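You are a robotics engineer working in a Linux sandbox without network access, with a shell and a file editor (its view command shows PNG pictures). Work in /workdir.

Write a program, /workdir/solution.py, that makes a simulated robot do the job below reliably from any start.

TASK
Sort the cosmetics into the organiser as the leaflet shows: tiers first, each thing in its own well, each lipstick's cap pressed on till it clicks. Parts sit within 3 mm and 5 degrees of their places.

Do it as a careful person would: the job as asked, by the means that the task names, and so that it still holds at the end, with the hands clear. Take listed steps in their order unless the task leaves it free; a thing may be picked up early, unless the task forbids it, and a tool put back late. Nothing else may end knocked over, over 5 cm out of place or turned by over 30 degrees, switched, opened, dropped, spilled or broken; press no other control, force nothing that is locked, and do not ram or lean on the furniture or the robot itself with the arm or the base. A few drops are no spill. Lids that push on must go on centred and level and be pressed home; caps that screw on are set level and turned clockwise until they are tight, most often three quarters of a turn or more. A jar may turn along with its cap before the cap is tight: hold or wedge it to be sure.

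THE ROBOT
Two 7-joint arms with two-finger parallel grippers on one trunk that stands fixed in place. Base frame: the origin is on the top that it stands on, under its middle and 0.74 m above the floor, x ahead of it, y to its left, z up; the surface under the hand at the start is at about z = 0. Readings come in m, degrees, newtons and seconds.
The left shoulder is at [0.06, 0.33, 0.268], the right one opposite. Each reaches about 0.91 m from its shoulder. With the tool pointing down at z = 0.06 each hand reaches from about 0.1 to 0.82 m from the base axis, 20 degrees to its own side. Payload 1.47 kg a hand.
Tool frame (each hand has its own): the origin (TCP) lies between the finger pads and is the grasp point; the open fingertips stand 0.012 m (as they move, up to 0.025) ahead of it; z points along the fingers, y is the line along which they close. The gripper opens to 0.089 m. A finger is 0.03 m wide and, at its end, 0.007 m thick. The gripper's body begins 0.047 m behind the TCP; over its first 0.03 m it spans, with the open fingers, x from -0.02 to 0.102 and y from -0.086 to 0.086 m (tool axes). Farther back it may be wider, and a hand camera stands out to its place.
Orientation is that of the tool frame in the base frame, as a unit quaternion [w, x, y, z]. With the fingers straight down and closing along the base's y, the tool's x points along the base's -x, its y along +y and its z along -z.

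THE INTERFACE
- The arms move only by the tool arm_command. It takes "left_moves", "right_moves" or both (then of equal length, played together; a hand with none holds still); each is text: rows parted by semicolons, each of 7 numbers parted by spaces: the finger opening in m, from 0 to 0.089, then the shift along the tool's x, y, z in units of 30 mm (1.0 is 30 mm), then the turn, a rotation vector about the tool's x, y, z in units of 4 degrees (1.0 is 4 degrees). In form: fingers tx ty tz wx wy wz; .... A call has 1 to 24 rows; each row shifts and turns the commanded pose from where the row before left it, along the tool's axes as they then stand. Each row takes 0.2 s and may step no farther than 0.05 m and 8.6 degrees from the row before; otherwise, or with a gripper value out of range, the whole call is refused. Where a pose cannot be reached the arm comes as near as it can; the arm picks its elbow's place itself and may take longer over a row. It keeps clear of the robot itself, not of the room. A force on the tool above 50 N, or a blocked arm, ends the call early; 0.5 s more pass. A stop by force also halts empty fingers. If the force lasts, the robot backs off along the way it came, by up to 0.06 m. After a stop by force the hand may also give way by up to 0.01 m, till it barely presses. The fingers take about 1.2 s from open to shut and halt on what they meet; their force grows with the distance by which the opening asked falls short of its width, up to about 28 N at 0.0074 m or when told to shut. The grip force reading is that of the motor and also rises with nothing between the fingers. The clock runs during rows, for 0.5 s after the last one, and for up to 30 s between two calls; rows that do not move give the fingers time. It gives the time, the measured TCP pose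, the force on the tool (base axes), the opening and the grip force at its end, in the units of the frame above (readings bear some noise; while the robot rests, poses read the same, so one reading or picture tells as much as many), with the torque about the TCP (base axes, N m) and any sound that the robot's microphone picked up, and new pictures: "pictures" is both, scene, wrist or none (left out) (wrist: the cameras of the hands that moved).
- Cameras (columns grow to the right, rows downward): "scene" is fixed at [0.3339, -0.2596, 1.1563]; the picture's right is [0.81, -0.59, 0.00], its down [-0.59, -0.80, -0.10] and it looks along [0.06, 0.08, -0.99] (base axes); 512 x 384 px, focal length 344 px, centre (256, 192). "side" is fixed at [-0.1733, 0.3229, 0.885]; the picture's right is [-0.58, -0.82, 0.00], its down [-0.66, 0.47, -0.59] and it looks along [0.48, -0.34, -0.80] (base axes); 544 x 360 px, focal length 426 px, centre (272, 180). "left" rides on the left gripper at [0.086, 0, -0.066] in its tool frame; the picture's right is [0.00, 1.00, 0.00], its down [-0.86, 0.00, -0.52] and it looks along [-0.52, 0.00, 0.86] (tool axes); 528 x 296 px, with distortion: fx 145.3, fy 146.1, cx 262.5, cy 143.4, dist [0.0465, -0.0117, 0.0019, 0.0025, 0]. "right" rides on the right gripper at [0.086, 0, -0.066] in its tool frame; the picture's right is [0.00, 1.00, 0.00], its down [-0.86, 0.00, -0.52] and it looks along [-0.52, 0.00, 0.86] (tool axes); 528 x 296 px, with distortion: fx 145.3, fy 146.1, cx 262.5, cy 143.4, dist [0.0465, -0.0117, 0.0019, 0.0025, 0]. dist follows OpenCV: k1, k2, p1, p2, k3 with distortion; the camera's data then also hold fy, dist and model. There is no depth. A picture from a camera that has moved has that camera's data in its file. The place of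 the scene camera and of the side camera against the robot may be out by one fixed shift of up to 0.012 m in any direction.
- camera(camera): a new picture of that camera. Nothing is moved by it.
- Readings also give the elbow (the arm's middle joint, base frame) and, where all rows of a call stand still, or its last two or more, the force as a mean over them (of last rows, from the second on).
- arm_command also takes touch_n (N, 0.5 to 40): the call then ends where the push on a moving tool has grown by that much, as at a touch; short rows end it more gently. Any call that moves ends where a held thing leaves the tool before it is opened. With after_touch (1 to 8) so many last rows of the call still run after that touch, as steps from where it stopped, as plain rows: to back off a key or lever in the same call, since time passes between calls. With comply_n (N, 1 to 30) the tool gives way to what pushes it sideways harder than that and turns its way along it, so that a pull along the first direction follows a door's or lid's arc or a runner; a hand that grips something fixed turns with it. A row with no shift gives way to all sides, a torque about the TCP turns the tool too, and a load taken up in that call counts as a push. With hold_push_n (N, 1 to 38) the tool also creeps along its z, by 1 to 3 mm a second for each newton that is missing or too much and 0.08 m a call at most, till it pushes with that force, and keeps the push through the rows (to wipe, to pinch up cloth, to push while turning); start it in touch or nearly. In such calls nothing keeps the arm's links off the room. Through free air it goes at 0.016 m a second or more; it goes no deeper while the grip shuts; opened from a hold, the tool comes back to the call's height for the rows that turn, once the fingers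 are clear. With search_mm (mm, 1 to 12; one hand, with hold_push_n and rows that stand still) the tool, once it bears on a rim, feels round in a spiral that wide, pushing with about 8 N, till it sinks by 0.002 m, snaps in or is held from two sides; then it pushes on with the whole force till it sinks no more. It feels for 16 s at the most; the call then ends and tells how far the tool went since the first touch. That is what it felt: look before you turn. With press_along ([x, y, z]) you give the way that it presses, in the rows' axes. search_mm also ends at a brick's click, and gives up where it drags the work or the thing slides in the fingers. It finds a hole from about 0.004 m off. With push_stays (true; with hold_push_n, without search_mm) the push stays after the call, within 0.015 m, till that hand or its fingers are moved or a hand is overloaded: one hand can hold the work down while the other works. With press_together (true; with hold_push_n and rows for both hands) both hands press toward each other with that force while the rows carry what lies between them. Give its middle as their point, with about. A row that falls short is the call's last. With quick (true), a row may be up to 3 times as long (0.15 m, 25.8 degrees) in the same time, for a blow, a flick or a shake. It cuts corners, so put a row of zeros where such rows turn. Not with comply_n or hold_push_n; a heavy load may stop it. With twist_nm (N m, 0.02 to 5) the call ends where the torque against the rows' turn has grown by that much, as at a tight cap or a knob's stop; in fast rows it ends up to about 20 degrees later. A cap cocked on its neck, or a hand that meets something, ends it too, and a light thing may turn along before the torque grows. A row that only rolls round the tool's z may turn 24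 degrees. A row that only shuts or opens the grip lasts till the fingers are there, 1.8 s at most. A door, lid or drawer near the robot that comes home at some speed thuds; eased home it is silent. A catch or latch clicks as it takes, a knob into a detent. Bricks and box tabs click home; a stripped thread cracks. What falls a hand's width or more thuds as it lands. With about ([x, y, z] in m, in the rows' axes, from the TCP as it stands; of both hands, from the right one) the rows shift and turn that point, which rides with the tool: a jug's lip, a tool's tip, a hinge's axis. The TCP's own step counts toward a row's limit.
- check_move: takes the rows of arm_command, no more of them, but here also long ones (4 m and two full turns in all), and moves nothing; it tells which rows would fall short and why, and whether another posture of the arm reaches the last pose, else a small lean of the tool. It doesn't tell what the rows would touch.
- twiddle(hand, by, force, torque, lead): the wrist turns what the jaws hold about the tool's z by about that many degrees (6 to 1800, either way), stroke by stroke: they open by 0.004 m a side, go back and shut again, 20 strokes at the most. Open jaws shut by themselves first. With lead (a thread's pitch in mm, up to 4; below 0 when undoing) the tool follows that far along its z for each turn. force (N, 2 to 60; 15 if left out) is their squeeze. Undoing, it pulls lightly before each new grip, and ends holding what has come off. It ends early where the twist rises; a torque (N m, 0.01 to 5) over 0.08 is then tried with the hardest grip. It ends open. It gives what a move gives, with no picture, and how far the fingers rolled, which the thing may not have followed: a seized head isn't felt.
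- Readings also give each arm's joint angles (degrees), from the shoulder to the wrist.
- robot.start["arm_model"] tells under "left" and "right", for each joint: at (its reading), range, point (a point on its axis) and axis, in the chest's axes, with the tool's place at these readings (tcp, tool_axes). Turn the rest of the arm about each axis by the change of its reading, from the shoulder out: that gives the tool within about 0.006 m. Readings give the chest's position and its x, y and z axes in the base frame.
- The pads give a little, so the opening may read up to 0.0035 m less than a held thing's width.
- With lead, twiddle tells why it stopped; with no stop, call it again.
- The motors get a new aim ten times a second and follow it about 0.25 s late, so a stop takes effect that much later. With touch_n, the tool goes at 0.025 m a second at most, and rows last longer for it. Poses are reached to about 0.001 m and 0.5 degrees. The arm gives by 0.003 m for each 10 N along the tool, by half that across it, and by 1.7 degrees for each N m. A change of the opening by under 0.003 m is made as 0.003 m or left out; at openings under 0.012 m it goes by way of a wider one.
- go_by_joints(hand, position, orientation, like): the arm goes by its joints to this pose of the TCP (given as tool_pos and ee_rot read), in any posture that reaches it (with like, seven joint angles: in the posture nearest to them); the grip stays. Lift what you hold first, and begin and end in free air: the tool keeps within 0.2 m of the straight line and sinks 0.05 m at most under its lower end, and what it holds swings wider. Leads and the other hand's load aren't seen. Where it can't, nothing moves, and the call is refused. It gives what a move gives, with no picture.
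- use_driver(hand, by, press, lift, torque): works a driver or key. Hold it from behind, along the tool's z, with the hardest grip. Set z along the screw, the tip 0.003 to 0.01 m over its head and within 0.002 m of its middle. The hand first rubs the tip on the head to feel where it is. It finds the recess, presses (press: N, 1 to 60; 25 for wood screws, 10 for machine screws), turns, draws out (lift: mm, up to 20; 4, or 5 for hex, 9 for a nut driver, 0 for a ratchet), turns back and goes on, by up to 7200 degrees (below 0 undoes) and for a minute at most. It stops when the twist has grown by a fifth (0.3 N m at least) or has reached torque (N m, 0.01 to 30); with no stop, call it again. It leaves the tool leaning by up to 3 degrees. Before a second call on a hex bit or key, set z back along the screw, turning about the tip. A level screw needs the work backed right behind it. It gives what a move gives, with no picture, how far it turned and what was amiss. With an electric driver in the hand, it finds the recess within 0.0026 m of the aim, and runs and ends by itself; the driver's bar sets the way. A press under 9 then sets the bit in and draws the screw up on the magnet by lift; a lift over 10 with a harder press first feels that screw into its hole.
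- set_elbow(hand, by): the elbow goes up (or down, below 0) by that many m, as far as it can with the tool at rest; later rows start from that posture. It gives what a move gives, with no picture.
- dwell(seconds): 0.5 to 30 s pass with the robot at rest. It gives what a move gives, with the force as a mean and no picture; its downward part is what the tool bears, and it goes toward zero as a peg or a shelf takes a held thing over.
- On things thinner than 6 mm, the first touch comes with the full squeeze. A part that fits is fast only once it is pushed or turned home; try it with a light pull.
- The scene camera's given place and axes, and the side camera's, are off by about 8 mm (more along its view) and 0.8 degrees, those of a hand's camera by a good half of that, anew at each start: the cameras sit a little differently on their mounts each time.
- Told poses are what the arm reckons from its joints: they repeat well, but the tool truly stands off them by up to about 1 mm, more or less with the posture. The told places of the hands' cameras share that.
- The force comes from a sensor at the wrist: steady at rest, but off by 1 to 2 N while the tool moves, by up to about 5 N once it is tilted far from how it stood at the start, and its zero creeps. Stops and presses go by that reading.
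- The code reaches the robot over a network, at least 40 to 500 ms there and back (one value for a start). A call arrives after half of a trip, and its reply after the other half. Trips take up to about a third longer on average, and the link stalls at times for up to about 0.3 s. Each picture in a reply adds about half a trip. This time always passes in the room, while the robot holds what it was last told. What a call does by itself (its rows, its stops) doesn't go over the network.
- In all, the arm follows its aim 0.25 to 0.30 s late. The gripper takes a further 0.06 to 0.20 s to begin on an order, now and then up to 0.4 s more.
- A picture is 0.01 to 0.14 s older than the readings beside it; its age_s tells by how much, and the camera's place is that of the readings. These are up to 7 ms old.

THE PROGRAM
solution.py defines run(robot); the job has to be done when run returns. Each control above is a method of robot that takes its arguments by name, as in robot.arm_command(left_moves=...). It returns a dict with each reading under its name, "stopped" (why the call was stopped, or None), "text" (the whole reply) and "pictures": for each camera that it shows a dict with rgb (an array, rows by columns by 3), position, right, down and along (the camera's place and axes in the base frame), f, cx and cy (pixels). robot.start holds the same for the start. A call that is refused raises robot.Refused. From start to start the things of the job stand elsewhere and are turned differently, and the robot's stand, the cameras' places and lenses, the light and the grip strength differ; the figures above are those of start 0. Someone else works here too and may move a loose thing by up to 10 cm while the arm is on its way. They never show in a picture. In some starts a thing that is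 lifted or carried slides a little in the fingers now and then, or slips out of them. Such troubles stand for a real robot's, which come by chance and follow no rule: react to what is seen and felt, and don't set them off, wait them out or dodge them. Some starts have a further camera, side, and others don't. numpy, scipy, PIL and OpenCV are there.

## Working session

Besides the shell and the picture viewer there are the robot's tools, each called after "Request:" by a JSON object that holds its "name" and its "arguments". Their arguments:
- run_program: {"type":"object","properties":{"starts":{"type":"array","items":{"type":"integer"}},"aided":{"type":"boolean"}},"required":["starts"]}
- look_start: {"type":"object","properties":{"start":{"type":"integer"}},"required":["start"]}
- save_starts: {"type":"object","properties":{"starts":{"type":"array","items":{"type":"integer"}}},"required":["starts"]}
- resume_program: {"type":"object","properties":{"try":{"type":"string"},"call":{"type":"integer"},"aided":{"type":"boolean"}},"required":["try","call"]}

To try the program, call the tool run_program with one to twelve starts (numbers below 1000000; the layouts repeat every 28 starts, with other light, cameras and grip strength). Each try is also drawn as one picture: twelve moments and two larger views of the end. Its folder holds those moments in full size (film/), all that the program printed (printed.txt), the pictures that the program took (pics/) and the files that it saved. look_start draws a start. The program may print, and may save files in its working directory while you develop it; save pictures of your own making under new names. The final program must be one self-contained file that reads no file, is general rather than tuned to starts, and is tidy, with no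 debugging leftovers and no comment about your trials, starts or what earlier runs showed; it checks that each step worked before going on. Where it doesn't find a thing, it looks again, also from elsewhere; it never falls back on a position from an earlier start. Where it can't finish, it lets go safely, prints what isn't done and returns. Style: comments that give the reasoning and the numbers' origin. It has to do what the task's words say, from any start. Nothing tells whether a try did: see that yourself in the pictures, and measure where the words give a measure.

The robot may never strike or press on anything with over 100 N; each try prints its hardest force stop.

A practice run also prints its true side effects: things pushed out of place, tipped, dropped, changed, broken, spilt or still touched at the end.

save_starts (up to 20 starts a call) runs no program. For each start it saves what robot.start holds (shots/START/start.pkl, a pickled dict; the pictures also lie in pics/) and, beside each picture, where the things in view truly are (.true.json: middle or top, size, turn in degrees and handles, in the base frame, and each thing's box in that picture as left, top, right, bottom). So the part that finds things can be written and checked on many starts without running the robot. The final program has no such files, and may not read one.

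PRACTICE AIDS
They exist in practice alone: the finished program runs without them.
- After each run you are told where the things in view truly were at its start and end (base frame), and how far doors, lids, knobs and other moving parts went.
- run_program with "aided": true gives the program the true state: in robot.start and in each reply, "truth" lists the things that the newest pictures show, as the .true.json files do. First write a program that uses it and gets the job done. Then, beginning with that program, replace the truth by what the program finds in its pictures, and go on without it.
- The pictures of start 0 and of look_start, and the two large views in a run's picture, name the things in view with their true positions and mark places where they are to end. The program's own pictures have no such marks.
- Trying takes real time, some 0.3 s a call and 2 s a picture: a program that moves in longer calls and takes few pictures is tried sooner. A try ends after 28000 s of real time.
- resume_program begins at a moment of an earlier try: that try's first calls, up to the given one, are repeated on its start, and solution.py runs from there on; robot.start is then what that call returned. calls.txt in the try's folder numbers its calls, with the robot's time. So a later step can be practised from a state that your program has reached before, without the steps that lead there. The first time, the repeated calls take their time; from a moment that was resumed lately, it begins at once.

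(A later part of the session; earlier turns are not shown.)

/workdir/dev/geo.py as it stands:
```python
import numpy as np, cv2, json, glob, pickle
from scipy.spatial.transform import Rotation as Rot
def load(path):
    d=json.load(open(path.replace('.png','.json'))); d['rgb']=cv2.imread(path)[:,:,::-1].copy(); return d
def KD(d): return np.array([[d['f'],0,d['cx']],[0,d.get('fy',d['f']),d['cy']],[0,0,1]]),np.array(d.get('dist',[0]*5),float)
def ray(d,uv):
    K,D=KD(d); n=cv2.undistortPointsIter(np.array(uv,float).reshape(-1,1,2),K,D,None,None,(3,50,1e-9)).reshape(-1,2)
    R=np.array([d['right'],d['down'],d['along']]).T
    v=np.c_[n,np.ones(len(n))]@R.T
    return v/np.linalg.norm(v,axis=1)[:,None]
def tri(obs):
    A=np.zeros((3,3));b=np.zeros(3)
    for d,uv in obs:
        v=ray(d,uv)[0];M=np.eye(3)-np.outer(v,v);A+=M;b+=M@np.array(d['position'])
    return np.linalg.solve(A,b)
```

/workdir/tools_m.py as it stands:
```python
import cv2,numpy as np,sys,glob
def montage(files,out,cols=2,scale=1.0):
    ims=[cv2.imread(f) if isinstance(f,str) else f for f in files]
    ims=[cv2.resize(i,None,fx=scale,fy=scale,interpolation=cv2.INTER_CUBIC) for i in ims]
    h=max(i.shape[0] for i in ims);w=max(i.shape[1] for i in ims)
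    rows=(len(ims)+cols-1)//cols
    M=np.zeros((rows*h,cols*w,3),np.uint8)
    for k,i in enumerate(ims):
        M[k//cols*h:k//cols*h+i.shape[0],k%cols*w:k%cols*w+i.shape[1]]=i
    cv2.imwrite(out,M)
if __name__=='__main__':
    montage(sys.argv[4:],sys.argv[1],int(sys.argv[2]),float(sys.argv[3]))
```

Request:
{"name": "run_program", "arguments": {"starts": [0]}}

```text
start 0: the program ran to its end; ended at 159 s after 82 calls; force stops 0; side effects: none; picture: runs/004_start0/film.png
truly, at the start (base frame, m): low tier middle [0.333, -0.354, 0.013], turned 3.0 degrees; lipstick middle [0.255, 0.254, 0.038], turned -75.0 degrees; lipstick middle [0.193, 0.238, 0.038], turned -75.0 degrees; lipstick middle [0.225, 0.114, 0.038], turned -75.0 degrees; glitter pot middle [0.209, 0.176, 0.022], turned -75.0 degrees; hair wax pot middle [0.241, 0.052, 0.023], turned -75.0 degrees; middle tier middle [0.351, -0.451, 0.02], turned -12.0 degrees; cologne bottle middle [0.287, 0.13, 0.039], turned -75.0 degrees; primer bottle middle [0.271, 0.192, 0.045], turned -75.0 degrees; foundation bottle middle [0.5, 0.239, 0.047], turned -87.0 degrees; cleansing milk bottle middle [0.507, 0.111, 0.046], turned -87.0 degrees; high tier middle [0.425, -0.587, 0.028], turned 163.0 degrees; hand cream tube middle [0.568, 0.179, 0.053], turned -87.0 degrees; aloe gel bottle middle [0.571, 0.115, 0.06], turned -87.0 degrees; mascara middle [0.504, 0.175, 0.052], turned -87.0 degrees; blusher brush middle [0.51, 0.047, 0.055], turned -87.0 degrees
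truly, at the end (base frame, m): low tier middle [0.333, -0.354, 0.013], turned 3.0 degrees; lipstick middle [0.255, 0.254, 0.038], turned -75.0 degrees; lipstick middle [0.193, 0.238, 0.038], turned -75.0 degrees; lipstick middle [0.225, 0.114, 0.038], turned -75.0 degrees; glitter pot middle [0.209, 0.176, 0.022], turned -75.0 degrees; hair wax pot middle [0.241, 0.052, 0.023], turned -75.0 degrees; middle tier middle [0.351, -0.451, 0.02], turned -12.0 degrees; cologne bottle middle [0.287, 0.13, 0.039], turned -75.0 degrees; primer bottle middle [0.271, 0.192, 0.045], turned -75.0 degrees; foundation bottle middle [0.5, 0.239, 0.047], turned -87.0 degrees; cleansing milk bottle middle [0.507, 0.111, 0.046], turned -87.0 degrees; high tier middle [0.425, -0.587, 0.028], turned 163.0 degrees; hand cream tube middle [0.568, 0.179, 0.053], turned -87.0 degrees; aloe gel bottle middle [0.571, 0.115, 0.06], turned -87.0 degrees; mascara middle [0.504, 0.175, 0.052], turned -87.0 degrees; blusher brush middle [0.51, 0.047, 0.055], turned -87.0 degrees
ft [0.52  0.17  0.135] err [ 0.1  1.1 -0.6] [ 0.22 -0.04 -0.24] None 133.3 [-47.3, 99.6, 111.7, 119.3, -93.0, 111.6, -111.2]
left [0.52  0.23  0.135] err [ 0.4 -1.5  0.1] [-0.44 -0.04  0.36] None 134.5 [-56.9, 97.5, 110.6, 122.4, -90.3, 109.6, -117.2]
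left [0.3   0.06  0.115] err [-0.2 -0.1  1.3] [ 0.21  0.14 -0.29] None 136.8 [-37.4, 96.2, 108.4, 140.9, -79.5, 106.1, -60.7]
left [0.28  0.13  0.115] err [ 0.5 -0.1  0.3] [ 0.16 -0.33  0.18] None 138.0 [-53.0, 98.9, 110.8, 152.5, -75.7, 107.4, -65.2]
left [0.27  0.19  0.115] err [-0.6 -0.2  0. ] [-0.06  0.45  0.18] None 139.2 [-70.2, 98.9, 113.1, 160.2, -70.6, 106.0, -74.2]
left [0.24  0.25  0.115] err [ 0.7 -0.5 -0.3] [-0.11 -0.01 -0.29] None 141.6 [-124.5, 63.4, 141.8, 175.0, -36.8, 67.5, -112.6]
left [0.21  0.2   0.115] err [-0.3  0.3  0.5] [-0.23 -0.03 -0.17] None 142.8 [-114.1, 59.7, 149.1, 175.5, -29.7, 63.8, -101.4]
left [0.23  0.09  0.115] err [-0.4 -0.7 -0.1] [0.   0.   0.18] None 144.2 [-94.8, 28.3, 147.4, 160.3, -20.8, 46.1, -94.6]
left [0.3 0.1 0.3] err [-0.8  1.1  0.9] [0.11 0.11 0.23] None 146.1 [-92.8, 36.1, 147.0, 131.3, -18.9, 80.7, -117.5]
right [ 0.38 -0.18  0.06] err [-2.1 -0.1 -0.7] [-0.11  0.11 -0.34] None 148.8 [-66.5, 85.9, 96.3, 145.4, -82.4, 90.2, -101.1]
right [ 0.38 -0.18  0.06] err [1.2 0.2 0.4] [-0.11  0.    0.23] None 149.8 [-66.3, 85.8, 96.4, 144.9, -82.3, 90.1, -100.9]
right [ 0.38 -0.18  0.06] err [-0.5  0.  -0.5] [-0.11  0.    0.23] None 150.8 [-66.5, 85.8, 96.3, 145.2, -82.4, 90.0, -100.8]
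right [ 0.38 -0.18  0.06] err [-0.1 -0.3 -0.1] [ 0.34  0.   -0.23] None 151.9 [-66.1, 85.5, 96.4, 145.1, -82.2, 90.3, -101.1]
right [ 0.38 -0.18  0.06] err [-0.1 -0.3 -0.1] [ 0.34  0.   -0.23] None 152.8 [-66.1, 85.5, 96.4, 145.1, -82.2, 90.3, -101.1]
right [ 0.38 -0.18  0.06] err [0.  0.8 0.3] [-0.34  0.11  0.11] None 153.9 [-66.5, 85.8, 96.4, 145.1, -82.2, 89.8, -101.1]
right [ 0.38 -0.18  0.06] err [ 0.6 -0.4  0.1] [0.34 0.   0.11] None 154.9 [-66.2, 85.4, 96.4, 145.0, -82.2, 90.2, -100.8]
right [ 0.38 -0.18  0.06] err [-0.4  0.2  0. ] [-0.11 -0.34  0.11] None 156.0 [-66.6, 85.6, 96.4, 145.5, -82.5, 89.8, -100.8]
right [ 0.38 -0.18  0.06] err [ 0.1 -0.4  0. ] [-0.34  0.11  0.11] None 156.9 [-66.7, 85.8, 96.3, 145.2, -82.2, 89.7, -101.2]
right [ 0.38 -0.18  0.06] err [-0.4  0.1 -0.1] [ 0.23  0.23 -0.23] None 158.0 [-66.1, 85.3, 96.4, 145.0, -82.0, 90.0, -101.1]
right [ 0.38 -0.18  0.06] err [ 0.1 -0.1 -0.1] [-0.34 -0.11 -0.11] None 158.9 [-66.6, 85.6, 96.3, 145.3, -82.4, 89.7, -101.3]
```

```bash
cd /workdir; ls runs; cut -c1-150 runs/004*/printed.txt | awk 'NR%4==0'; ls runs/004*
```

```text
003_start0
004_start0
right [ 0.618 -0.09   0.173] err [ 0.1  0.5 -1.3] [-0.16 -0.51  0.04] None 11.0 [16.0, 14.8, 11.4, 122.2, -118.2, 28.4, 133.3]
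right [ 0.585 -0.39   0.104] err [-0.4  0.9  0.4] [ 0.16 -0.1  -0.04] None 18.7 [-94.9, 65.0, 76.8, 139.4, -158.0, 34.6, 95.2]
right [ 0.547 -0.14   0.048] err [-0.3 -0.3 -0.3] [-0.06  0.41  0.1 ] None 24.5 [-50.4, 69.4, 71.8, 144.5, -154.8, 78.1, 114.7]
right [ 0.339 -0.201  0.14 ] err [0.6 0.4 0. ] [-0.04  0.11 -0.03] None 34.5 [-96.2, 45.0, 122.5, 153.6, -42.4, 62.2, 13.6]
right [ 0.381 -0.159  0.14 ] err [-0.5  0.4 -0.2] [ 0.04 -0.11  0.08] None 42.6 [-65.9, 67.2, 106.9, 140.6, -62.9, 82.4, -148.6]
right [ 0.35 -0.43  0.12] err [ 0.1 -0.4  0.4] [0.   0.   0.08] None 50.8 [-117.8, 84.7, 109.8, 151.2, -70.0, 94.6, -54.8]
right [ 0.399 -0.601  0.17 ] err [ 0.2 -0.4  0.2] [ 0.17  0.19 -0.03] None 58.9 [-117.6, 73.0, 105.9, 123.6, -66.8, 93.2, -36.1]
right [ 0.441 -0.559  0.17 ] err [  4.5 -14.5 -28.4] [-2.600e-01  2.000e-02  3.041e+01] None 66.2 [-99.2, 100.9, 114.2, 120.1, -87.3, 116.4, -175.4]
right [ 0.35 -0.43  0.08] err [ 40.6 -10.3  34.9] [ 4.01  4.7  44.88] None 76.7 [-101.9, 117.7, 114.4, 143.9, -86.8, 121.9, -175.6]
right [ 0.36 -0.1   0.05] err [ 0.1  0.2 -0.1] [-0.25  0.05 -0.04] None 84.4 [-31.1, 85.9, 94.6, 128.2, -81.4, 110.9, 7.8]
right [ 0.5  -0.25  0.05] err [-0.6  4.4  0.6] [-0.02  0.26  3.28] None 93.1 [-64.1, 98.2, 98.0, 126.2, -92.0, 101.6, -175.4]
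left [0.245 0.15  0.13 ] err [-0.3 -0.1 -0.6] [-0.16  0.16  0.08] None 102.3 [112.6, -78.5, -62.8, 159.9, -60.8, 88.3, -175.3]
left [0.245 0.15  0.17 ] err [-0.2  0.6  0.6] [-0.   -0.11 -0.31] None 112.6 [64.9, -43.4, -20.1, 160.9, -15.5, 61.7, 56.8]
left [0.52 0.14 0.19] err [0.  0.5 0.9] [-0.06 -0.15 -0.03] None 121.0 [49.7, 8.3, -28.5, 114.3, 4.5, 58.5, -115.9]
left [0.5  0.14 0.16] err [ 0.   0.  -0.2] [-0.34  0.34 -0.34] None 129.3 [-40.3, 96.1, 114.4, 113.5, -85.5, 115.2, -106.7]
left [0.52  0.23  0.135] err [ 0.4 -1.5  0.1] [-0.44 -0.04  0.36] None 134.5 [-56.9, 97.5, 110.6, 122.4, -90.3, 109.6, -117.2]
left [0.24  0.25  0.115] err [ 0.7 -0.5 -0.3] [-0.11 -0.01 -0.29] None 141.6 [-124.5, 63.4, 141.8, 175.0, -36.8, 67.5, -112.6]
right [ 0.38 -0.18  0.06] err [-2.1 -0.1 -0.7] [-0.11  0.11 -0.34] None 148.8 [-66.5, 85.9, 96.3, 145.4, -82.4, 90.2, -101.1]
right [ 0.38 -0.18  0.06] err [-0.1 -0.3 -0.1] [ 0.34  0.   -0.23] None 152.8 [-66.1, 85.5, 96.4, 145.1, -82.2, 90.3, -101.1]
right [ 0.38 -0.18  0.06] err [ 0.1 -0.4  0. ] [-0.34  0.11  0.11] None 156.9 [-66.7, 85.8, 96.3, 145.2, -82.2, 89.7, -101.2]
calls.txt
film
film.png
log.pkl
pics
printed.txt
solution.py
```

```bash
cd /workdir/dev; cat > l4.py <<'E'
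from geo import *
import sys; sys.path.insert(0,'..')
from tools_m import montage
LOG=pickle.load(open('../runs/004_start0/log.pkl','rb'))
def pics(tag,h=None): return [(r['pictures'][hh],r,hh) for hh,t,r in LOG if t==tag and (h is None or h==hh)]
E
python3 - <<'E'
from l4 import *
ims=[p['rgb'][:230,100:430,::-1] for p,r,h in pics('leaf')]
montage(ims,'../tmp/a.png',4,1.5)
for h,t,r in LOG[::5]:
    p=r['pictures'][h]; q=r[h+'_ee_rot']; R=Rot.from_quat([*q[1:],q[0]]).as_matrix()
    C=np.array([p['right'],p['down'],p['along']]).T
    print(h,t,(R.T@(p['position']-np.array(r[h+'_tool_pos']))*1000).round(1),Rot.from_matrix(R.T@C).as_euler('zyx',degrees=True).round(2),(R.T@C)[:,2].round(4),p['age_s'],r[h+'_gripper_width'])
E
```

```text
right leaf [ 86.3  -0.3 -66.5] [ 8.993e+01 -3.109e+01  5.000e-02] [-5.164e-01 -7.000e-04  8.564e-01] 0.03 0.0888
right leaf [ 86.5  -0.3 -66.5] [ 8.999e+01 -3.116e+01  2.000e-02] [-5.174e-01 -3.000e-04  8.558e-01] 0.036 0.0888
right cal [ 86.5  -0.5 -66.4] [ 89.86 -31.18  -0.16] [-0.5178  0.0024  0.8555] 0.034 0.0888
right cal [ 86.4   0.4 -66.3] [ 8.997e+01 -3.114e+01 -4.000e-02] [-5.172e-01  6.000e-04  8.559e-01] 0.027 0.0888
right cal [ 86.6  -0.3 -66.5] [ 9.000e+01 -3.116e+01  4.000e-02] [-5.175e-01 -7.000e-04  8.557e-01] 0.029 0.0888
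right cal [ 87.    0.2 -66.3] [ 8.996e+01 -3.116e+01  3.000e-02] [-5.174e-01 -5.000e-04  8.557e-01] 0.035 0.0888
right lab [ 86.4   0.7 -66.3] [ 9.000e+01 -3.109e+01  2.000e-02] [-5.164e-01 -2.000e-04  8.563e-01] 0.047 0.0888
right caps [ 86.8  -0.6 -66.5] [ 89.94 -31.18  -0.09] [-0.5178  0.0013  0.8555] 0.029 0.0888
left things [ 86.5   0.7 -65.4] [ 9.005e+01 -3.109e+01  4.000e-02] [-5.163e-01 -6.000e-04  8.564e-01] 0.035 0.0888
left things [ 86.8  -0.6 -65.6] [ 89.97 -31.12  -0.  ] [-0.5167  0.      0.8561] 0.025 0.0888
left things [ 86.5   0.7 -65.2] [ 8.986e+01 -3.119e+01 -7.000e-02] [-0.5178  0.0011  0.8555] 0.032 0.0888
left things [ 86.1   0.3 -65.4] [ 8.992e+01 -3.110e+01 -3.000e-02] [-5.164e-01  5.000e-04  8.562e-01] 0.038 0.0888
left things [ 86.    0.5 -65.7] [ 8.989e+01 -3.110e+01 -3.000e-02] [-5.165e-01  5.000e-04  8.562e-01] 0.033 0.0888
right fing [ 87.1   0.3 -66.3] [ 8.992e+01 -3.114e+01 -7.000e-02] [-0.5172  0.0011  0.8559] 0.049 0.03
```

View /workdir/tmp/a.png

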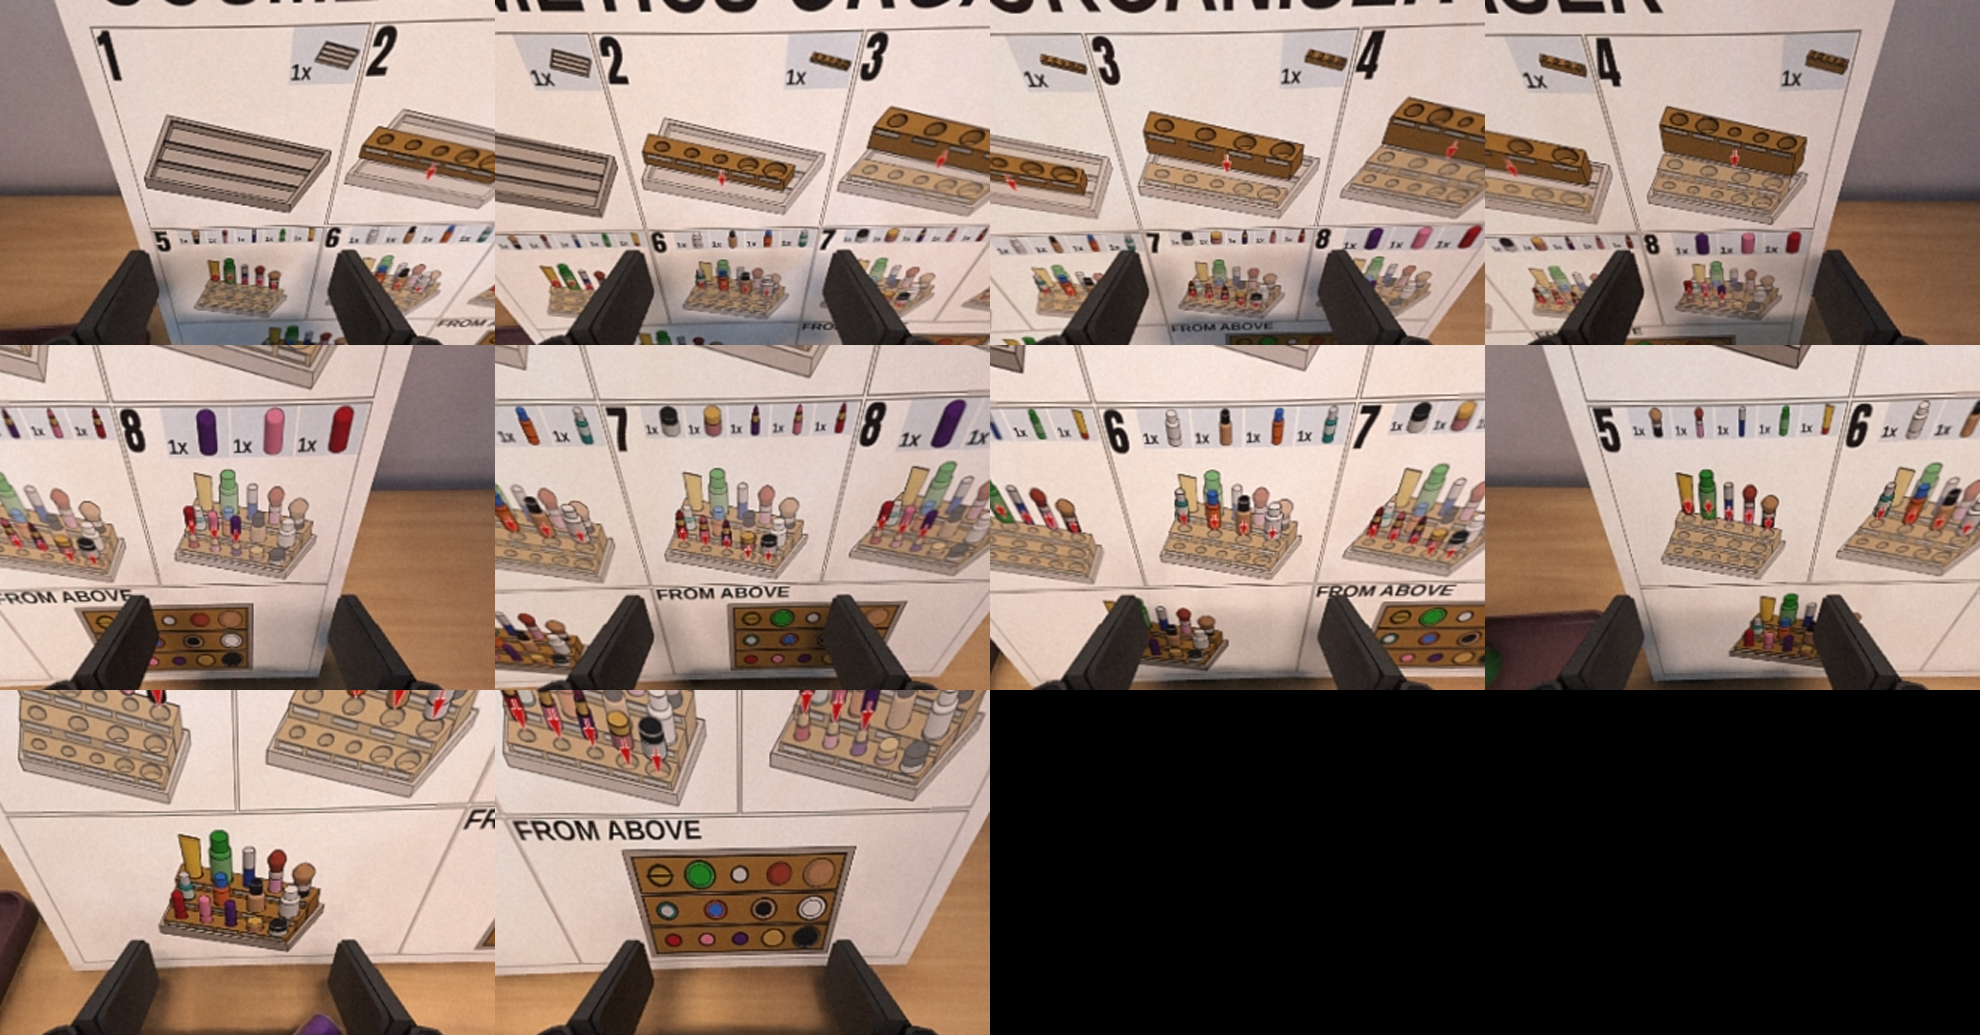

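```bash
cd /workdir/dev; python3 - <<'E'
from l4 import *
ims=[p['rgb'][:,:,::-1] for p,r,h in pics('cal')[2:18:3]+pics('lab')+pics('base')]
montage(ims,'../tmp/a.png',3,1.25)
T=pics('things')
ims=[p['rgb'][:220,64:464,::-1] for p,r,h in [T[i] for i in (0,2,7,14,15,16,17,18,19,20,21,23)]]
montage(ims,'../tmp/b.png',3,1.65)
E
```

```text
(no output)
```

View /workdir/tmp/a.png

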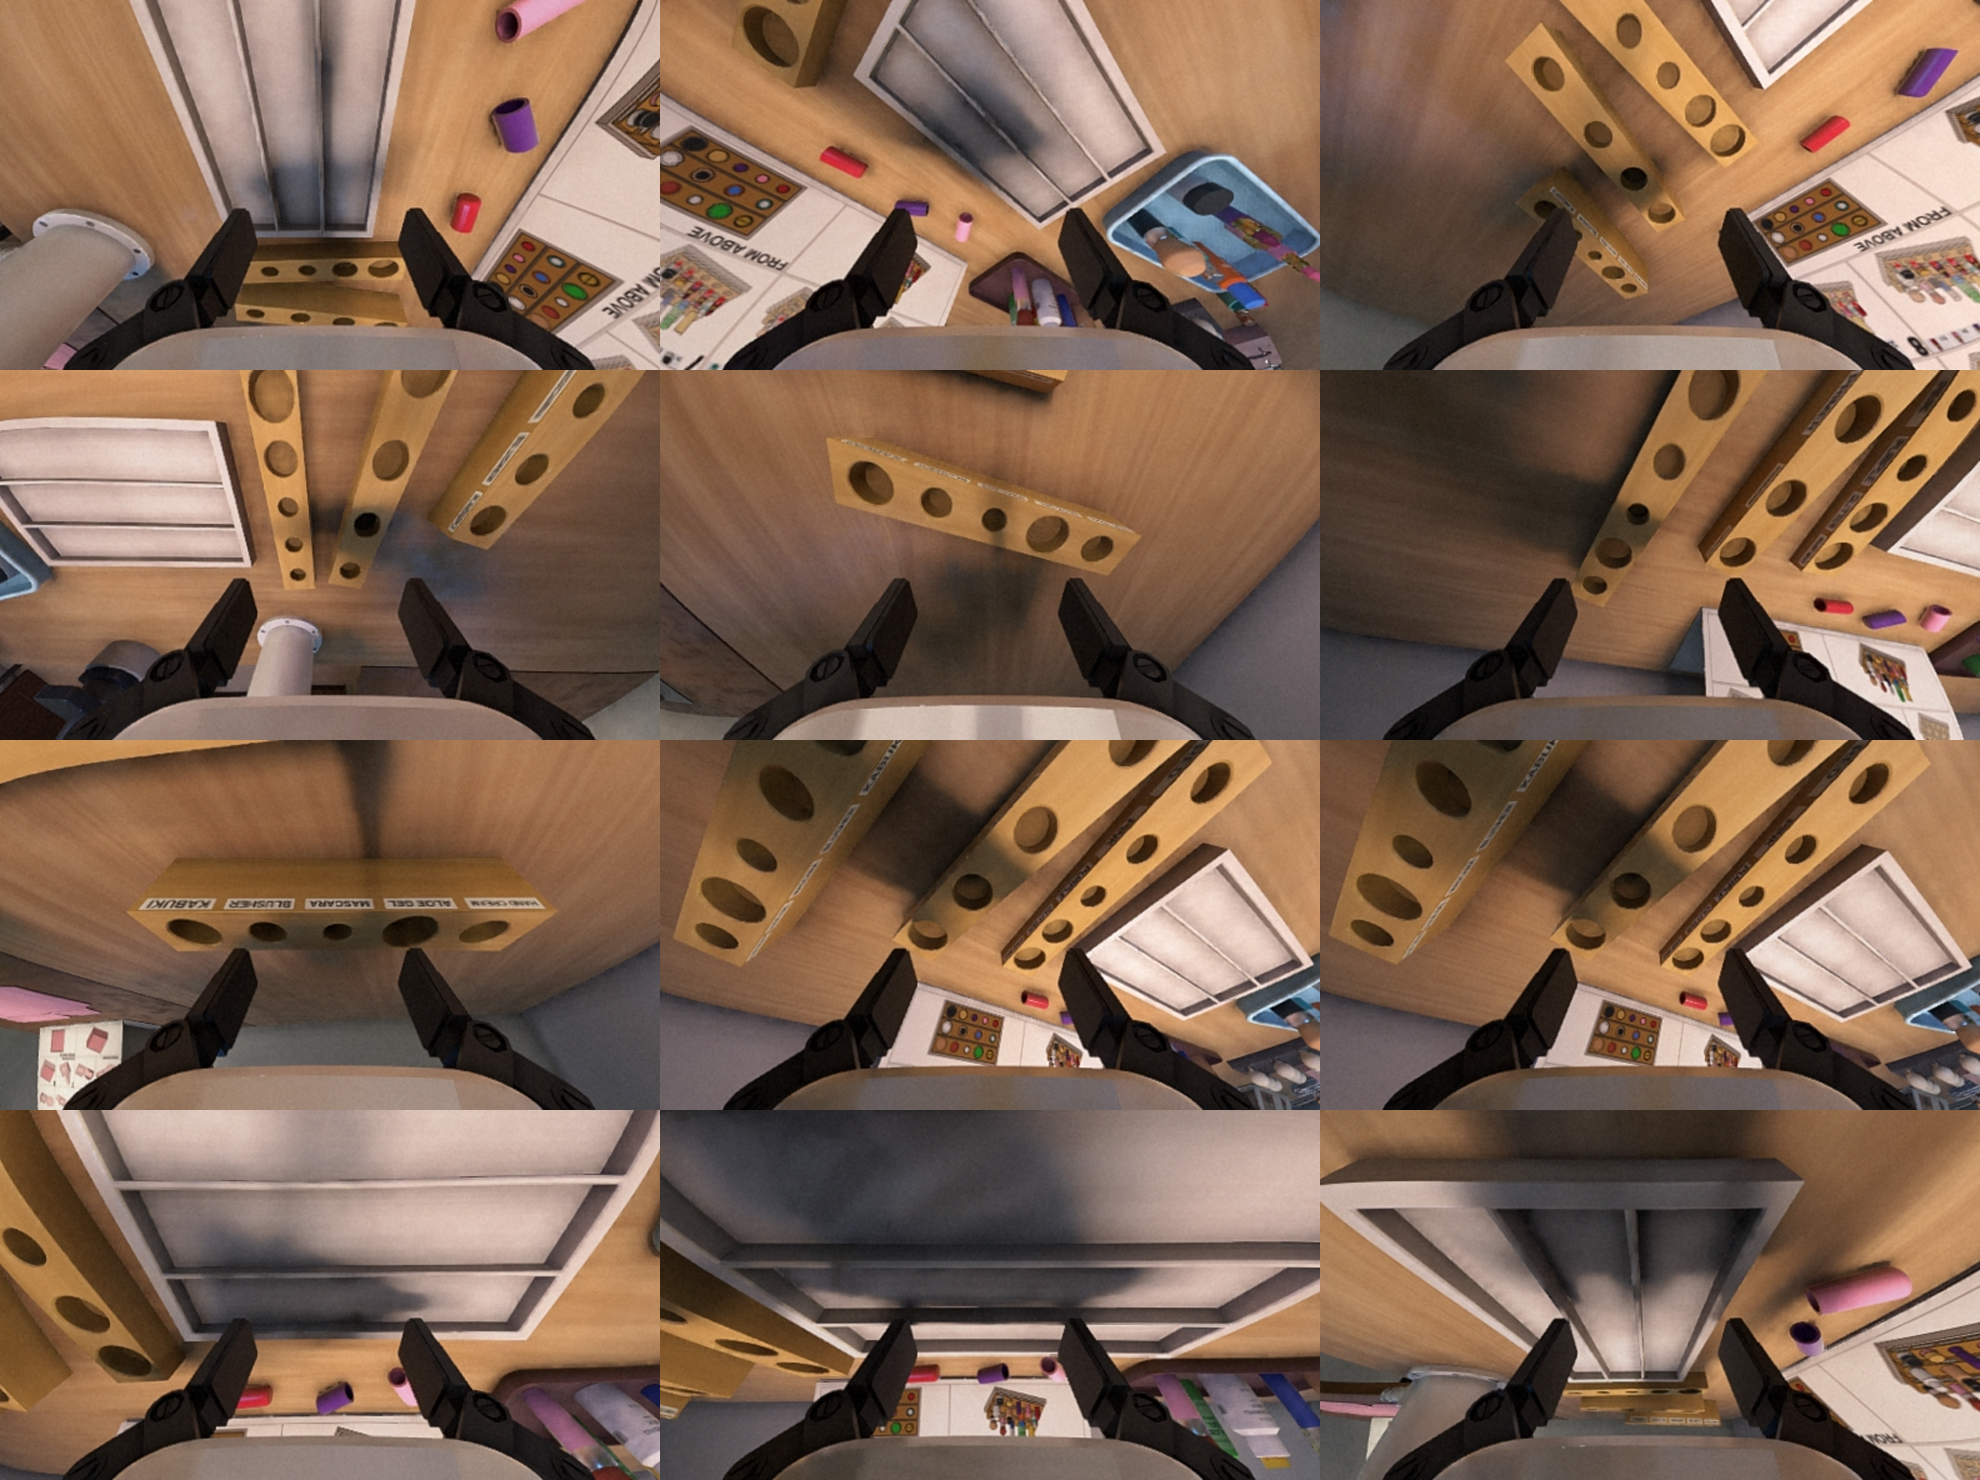

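View /workdir/tmp/b.png

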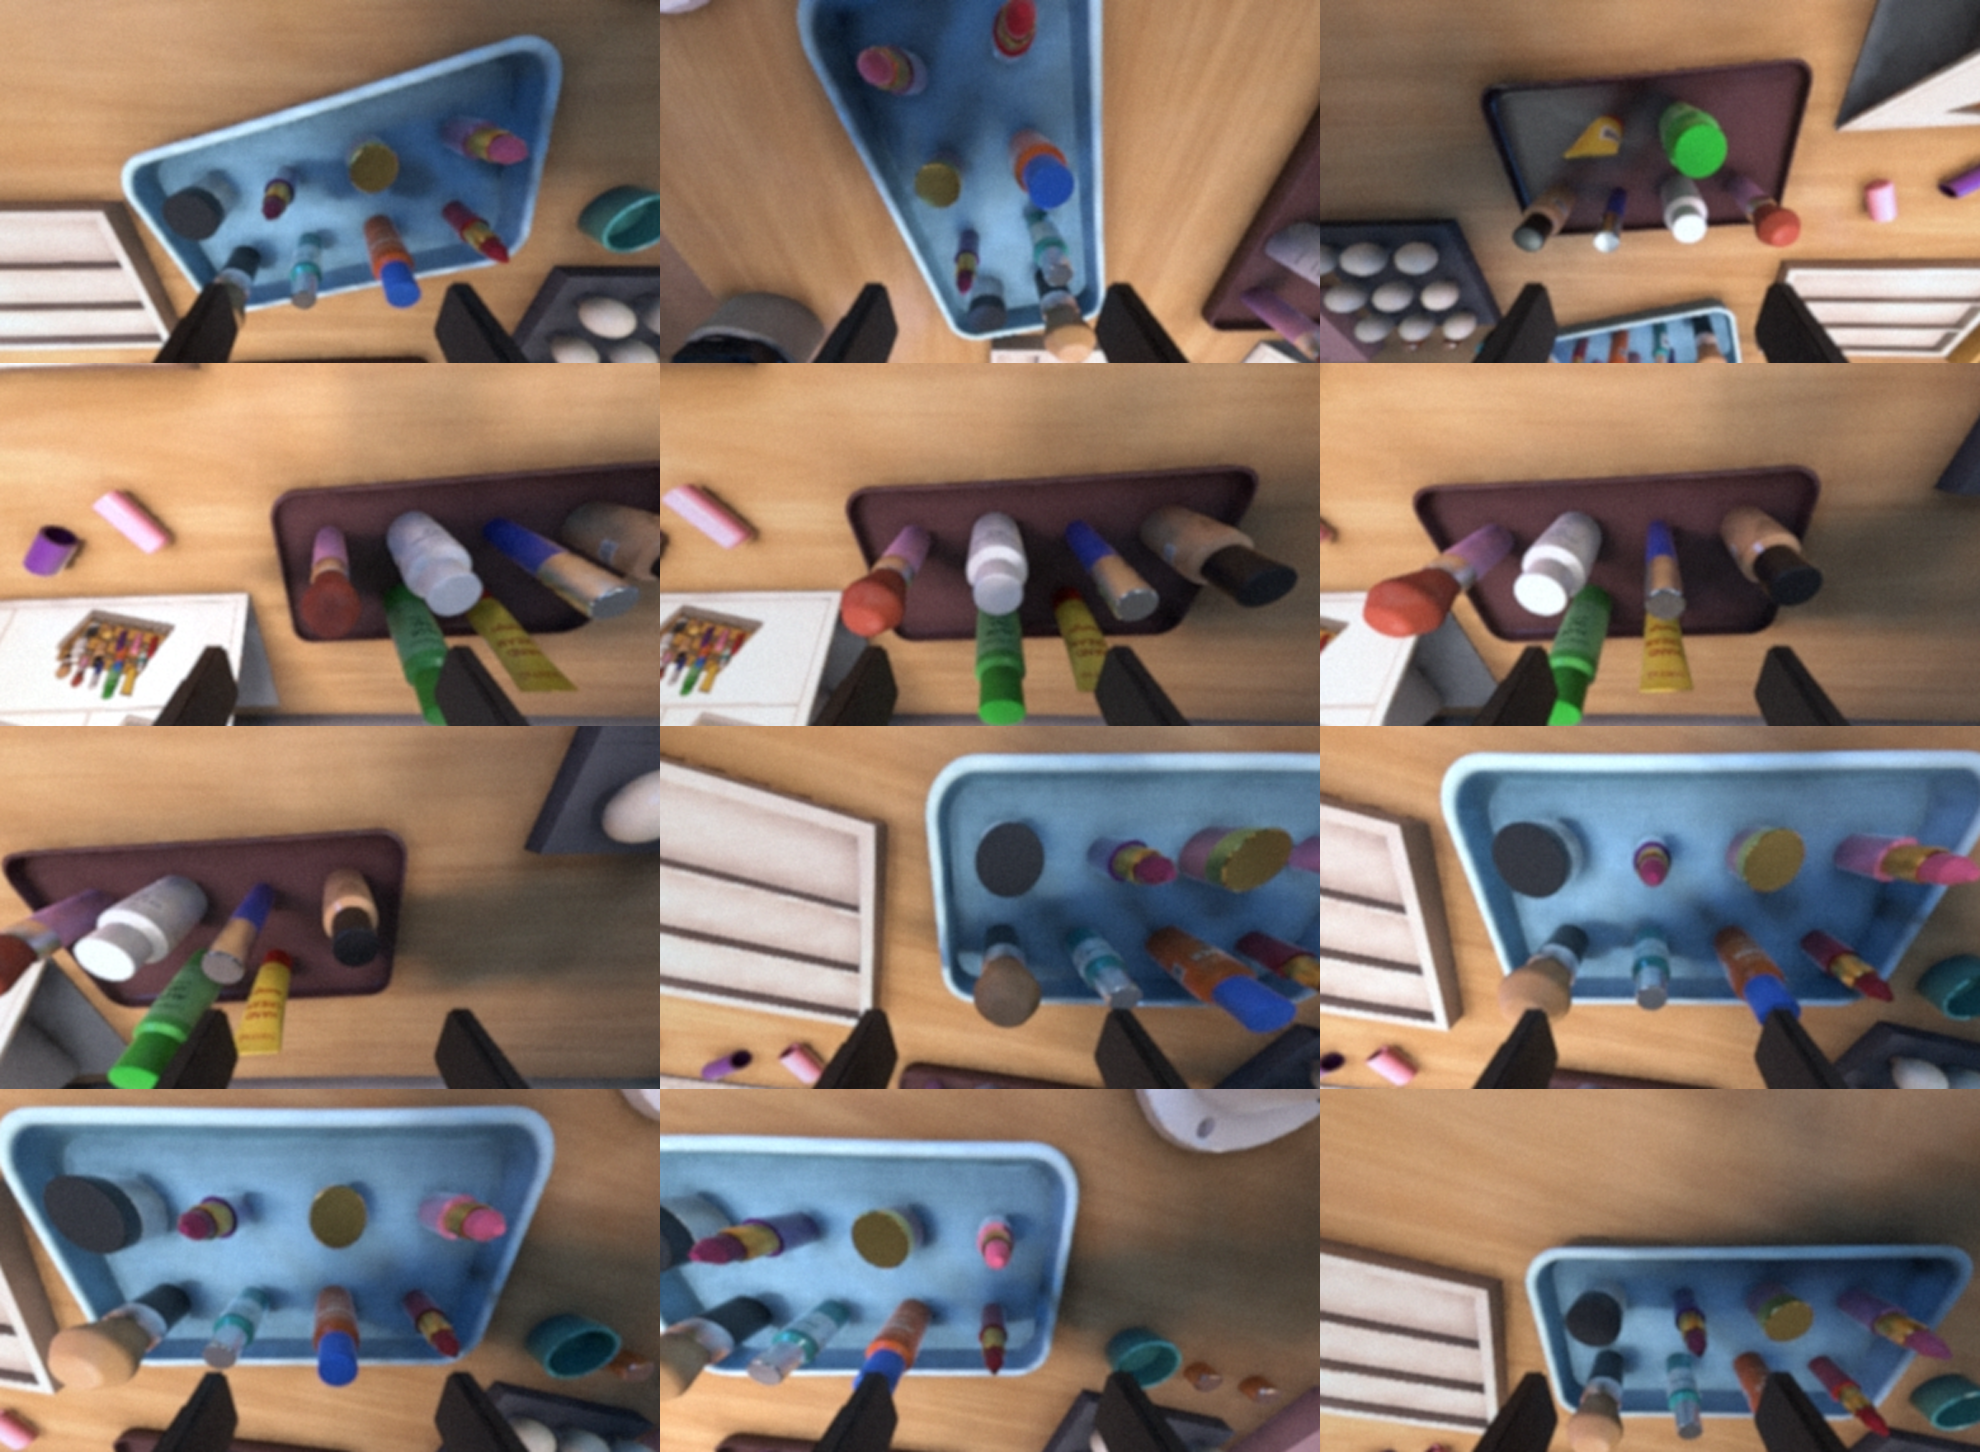

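```bash
cd /workdir/dev; cat > ba.py <<'E'
from l4 import *
from scipy.optimize import least_squares
from scipy.sparse import lil_matrix
import itertools
def run(P,label):
    sift=cv2.SIFT_create(contrastThreshold=0.015)
    F=[]
    for p,r,h in P:
        g=cv2.cvtColor(p['rgb'],cv2.COLOR_RGB2GRAY)
        m=np.full(g.shape,255,np.uint8); m[245:]=0
        cv2.fillPoly(m,[np.array([[195,158],[215,170],[215,215],[180,260],[60,296],[110,225],[150,195]]),np.array([[330,158],[312,170],[312,215],[345,260],[470,296],[420,225],[378,195]])],0)
        k,d=cv2.SIFT_create(contrastThreshold=0.015,enable_precise_upscale=True).detectAndCompute(g,m); F.append((np.array([x.pt for x in k]),d))
    pairs=[]
    for i,j in itertools.combinations(range(len(P)),2):
        if np.linalg.norm(P[i][0]['position']-P[j][0]['position'])>0.25: continue
        m=[a for a,b in cv2.BFMatcher().knnMatch(F[i][1],F[j][1],2) if a.distance<0.75*b.distance]
        if len(m)<5: continue
        a=F[i][0][[x.queryIdx for x in m]];b=F[j][0][[x.trainIdx for x in m]]
        va,vb=ray(P[i][0],a),ray(P[j][0],b);t=P[j][0]['position']-P[i][0]['position']
        n=np.cross(t,va);n/=np.linalg.norm(n,axis=1)[:,None];e=abs((n*vb).sum(1))
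        ok=(e<0.1)&((va*vb).sum(1)<0.995)
        for x,y in zip(a[ok],b[ok]): pairs.append((i,j,*x,*y))
    pairs=np.array(pairs);I=pairs[:,0].astype(int);J=pairs[:,1].astype(int)
    C=np.array([p['position'] for p,_,_ in P]);R=np.array([np.array([p['right'],p['down'],p['along']]).T for p,_,_ in P])
    K,D=KD(P[0][0])
    def res(x,free):
        K2=K.copy();D2=D.copy()
        if 'k' in free: K2[0,0]+=x[6];K2[1,1]+=x[7];K2[0,2]+=x[8];K2[1,2]+=x[9];D2[0]+=x[10]*.01;D2[1]+=x[11]*.01
        R2=R@Rot.from_rotvec(x[3:6]*.01).as_matrix();C2=C+R@(x[:3]*.001);pr=[]
        if 'p' in free:
            e=x[12:].reshape(-1,6);C2=C2+e[:,:3]*.001;R2=Rot.from_rotvec(e[:,3:]*.002).as_matrix()@R2;pr=x[12:]*0.5
        def v(uv,I):
            n=cv2.undistortPoints(uv.reshape(-1,1,2).copy(),K2,D2).reshape(-1,2);w=np.einsum('nij,nj->ni',R2[I],np.c_[n,np.ones(len(n))]);return w/np.linalg.norm(w,axis=1)[:,None]
        va,vb=v(pairs[:,2:4],I),v(pairs[:,4:6],J);t=C2[J]-C2[I]
        e=(np.cross(t,va)*vb).sum(1)/np.sqrt((np.cross(t,va)**2).sum(1)+(np.cross(t,vb)**2).sum(1))*145
        return np.r_[e,pr]
    x=np.zeros(12+6*len(P));np.set_printoptions(suppress=True,linewidth=200)
    out={}
    for free,n in (('',6),('k',12),('p',len(x)),('kp',len(x))):
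        f=lambda y:res(np.r_[y,np.zeros(len(x)-n)],free)
        y=x[:n].copy()
        for sc in (3,1,0.3) if free=='' else (0.3,): y=least_squares(f,y,loss='cauchy',f_scale=sc,max_nfev=25).x
        if free=='': x[:6]=y
        e=f(y)[:len(pairs)];print(label,free,len(pairs),'med',np.median(abs(e)).round(3),y[:12].round(2),'pose rms',y[12:].reshape(-1,6).std(0).round(2) if n>12 else '')
        out[free]=y
    return out
if __name__=='__main__':
    o=run(pics('cal')+pics('leaf')+pics('caps')+pics('base'),'right all');pickle.dump(o,open('cal_r.pkl','wb'))
    run(pics('cal')[:6],'right 6')
    run(pics('cal')[6:12],'right 6b')
    o=run(pics('things'),'left');pickle.dump(o,open('cal_l.pkl','wb'))
E
time python3 ba.py
```

```text
right all  2990 med 0.424 [ 0.6   5.73  0.39 -0.17 -0.    0.23] pose rms 
right all k 2990 med 0.416 [ 0.08  5.41 -0.15  0.08 -0.08  0.26 -0.05 -0.17 -0.65 -0.68  0.03 -0.01] pose rms 
right all p 2990 med 0.336 [  0.41   5.42  -0.06  -0.32   0.07   0.29  -3.7   -1.79 -10.92   0.99  11.95 -17.74] pose rms [0.37 0.41 0.53 0.37 0.94 0.93]
right all kp 2990 med 0.33 [-0.15  5.21 -1.76 -0.37 -0.04  0.26  0.9   0.89 -0.66 -0.33  0.06 -0.03] pose rms [0.68 0.69 0.72 0.37 0.92 1.07]
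right 6  144 med 0.628 [-40.29 -82.43 170.54  -0.37  41.94 -68.15] pose rms 
right 6 k 144 med 0.557 [ -18.16 -108.93  163.74   12.42   11.97  -22.98  -28.16  -22.56   -1.14  -28.6     3.09    0.24] pose rms 
right 6 p 144 med 0.424 [ -24.4   -62.82  122.72   -0.29   24.5   -39.44 -124.64   50.7   -32.31  -26.64  119.09  -88.79] pose rms [0.39 0.99 0.75 0.25 0.22 0.2 ]
right 6 kp 144 med 0.379 [-38.58 -55.08 118.2    2.61  36.97 -62.69 -10.09  -6.27  -0.61 -10.53  -0.44   0.19] pose rms [0.19 1.08 1.02 0.24 0.25 0.32]
right 6b  158 med 0.617 [ 15.72  46.37 -61.81  -0.38 -16.2   27.41] pose rms 
right 6b k 158 med 0.578 [  6.52  61.17 -44.22 -29.05 -15.71  19.16  63.67  16.45  -0.66  91.74  -2.69   1.13] pose rms 
right 6b p 158 med 0.507 [  9.55  51.12 -73.68  -0.34  -9.55  16.3   30.74 -87.93  -6.46  56.6    8.72  33.18] pose rms [0.15 0.1  0.49 0.16 0.38 0.09]
right 6b kp 158 med 0.265 [  7.41  68.72 -45.57 -20.81 -21.14  28.92 140.57  29.57   1.03 113.89  28.2    1.36] pose rms [0.25 0.25 1.14 0.23 0.31 0.05]
left  1624 med 0.646 [-2.55  2.27  6.25 -0.9  -0.11  0.02] pose rms 
left k 1624 med 0.606 [-1.02  2.13 -4.22 -3.25 -0.02 -0.05  7.9   7.66  1.09  3.56  0.68 -0.32] pose rms 
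left p 1624 med 0.498 [    -1.19      8.55     -2.78     -0.77     -0.47      0.34  45993.45 -31499.48 -84527.61  85187.65  -1462.07 -66767.99] pose rms [0.9  0.86 1.25 0.98 1.69 0.4 ]
left kp 1624 med 0.472 [-0.71  1.77 -5.39 -3.36 -0.29  0.2   8.93  9.39  0.9   2.58  0.31 -0.13] pose rms [0.96 0.82 1.19 0.78 1.53 0.26]
real	0m22.477s
user	0m38.180s
sys	0m0.276s
```

```bash
cd /workdir/dev; cat > ef.py <<'E'
from l4 import *
from scipy.optimize import least_squares
np.set_printoptions(suppress=True,linewidth=200,precision=3)
def Rz(a): return Rot.from_euler('z',a,degrees=True).as_matrix()
class V:
    def __init__(s,p,cal=np.zeros(6)):
        s.p=p; s.C0=np.array(p['position']); R=np.array([p['right'],p['down'],p['along']]).T
        u,_,vt=np.linalg.svd(R); s.R0=u@vt; s.set(cal)
        s.img=cv2.GaussianBlur(p['rgb'].astype(np.float32),(0,0),0.6); s.k=np.zeros(6)
    def set(s,cal):
        s.C=s.C0+s.R0@(cal[:3]*.001); s.R=s.R0@Rot.from_rotvec(cal[3:6]*.01).as_matrix()
    def proj(s,X):
        q=(X-s.C)@s.R; z=np.maximum(q[...,2],1e-3); x=q[...,0]/z;y=q[...,1]/z
        k1,k2,p1,p2,k3=s.p['dist']; k=s.k; r2=np.minimum(x*x+y*y,5); d=1+(k1+k[4]*.01)*r2+(k2+k[5]*.01)*r2*r2
        return np.stack([(s.p['f']+k[0])*(x*d+2*p1*x*y+p2*(r2+2*x*x))+s.p['cx']+k[2],(s.p['fy']+k[1])*(y*d+p1*(r2+2*y*y)+2*p2*x*y)+s.p['cy']+k[3]],-1)
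    def warp(s,X):
        uv=s.proj(X).astype(np.float32); return cv2.remap(s.p['rgb'],uv[...,0],uv[...,1],cv2.INTER_CUBIC)
def plane(c,yaw,w,h,res):
    a,b=np.meshgrid(np.arange(-w/2,w/2,res),-np.arange(-h/2,h/2,res))
    return np.stack([a,b,0*a],-1)@Rz(yaw).T+c
E
python3 - <<'E'
from ef import *
cal=np.array([0.6,5.7,0.4,-.17,0,.23])
Vs=[V(p,cal) for p,_,_ in pics('cal')]
def grid(im,res):
    im=im.copy();h,w=im.shape[:2]
    for k in range(-15,16):
        x=int(w/2+k*.01/res); cv2.line(im,(x,0),(x,12 if k%5 else 25),(255,255,255),1)
        y=int(h/2+k*.01/res); cv2.line(im,(0,y),(12 if k%5 else 25,y),(255,255,255),1)
    return im[:,:,::-1]
ims=[grid(Vs[i].warp(plane(np.array(c),a,.3,.07,.0003)),.0003) for i,c,a in ((9,[.333,-.354,.025],3),(9,[.351,-.451,.04],-12),(14,[.425,-.587,.055],163))]
A=np.vstack(ims)
B=grid(Vs[4].warp(plane(np.array([.37,-.18,.018]),-89,.3,.21,.0003)),.0003)
montage([A,B],'../tmp/a.png',2,1)
E
```

```text
(no output)
```

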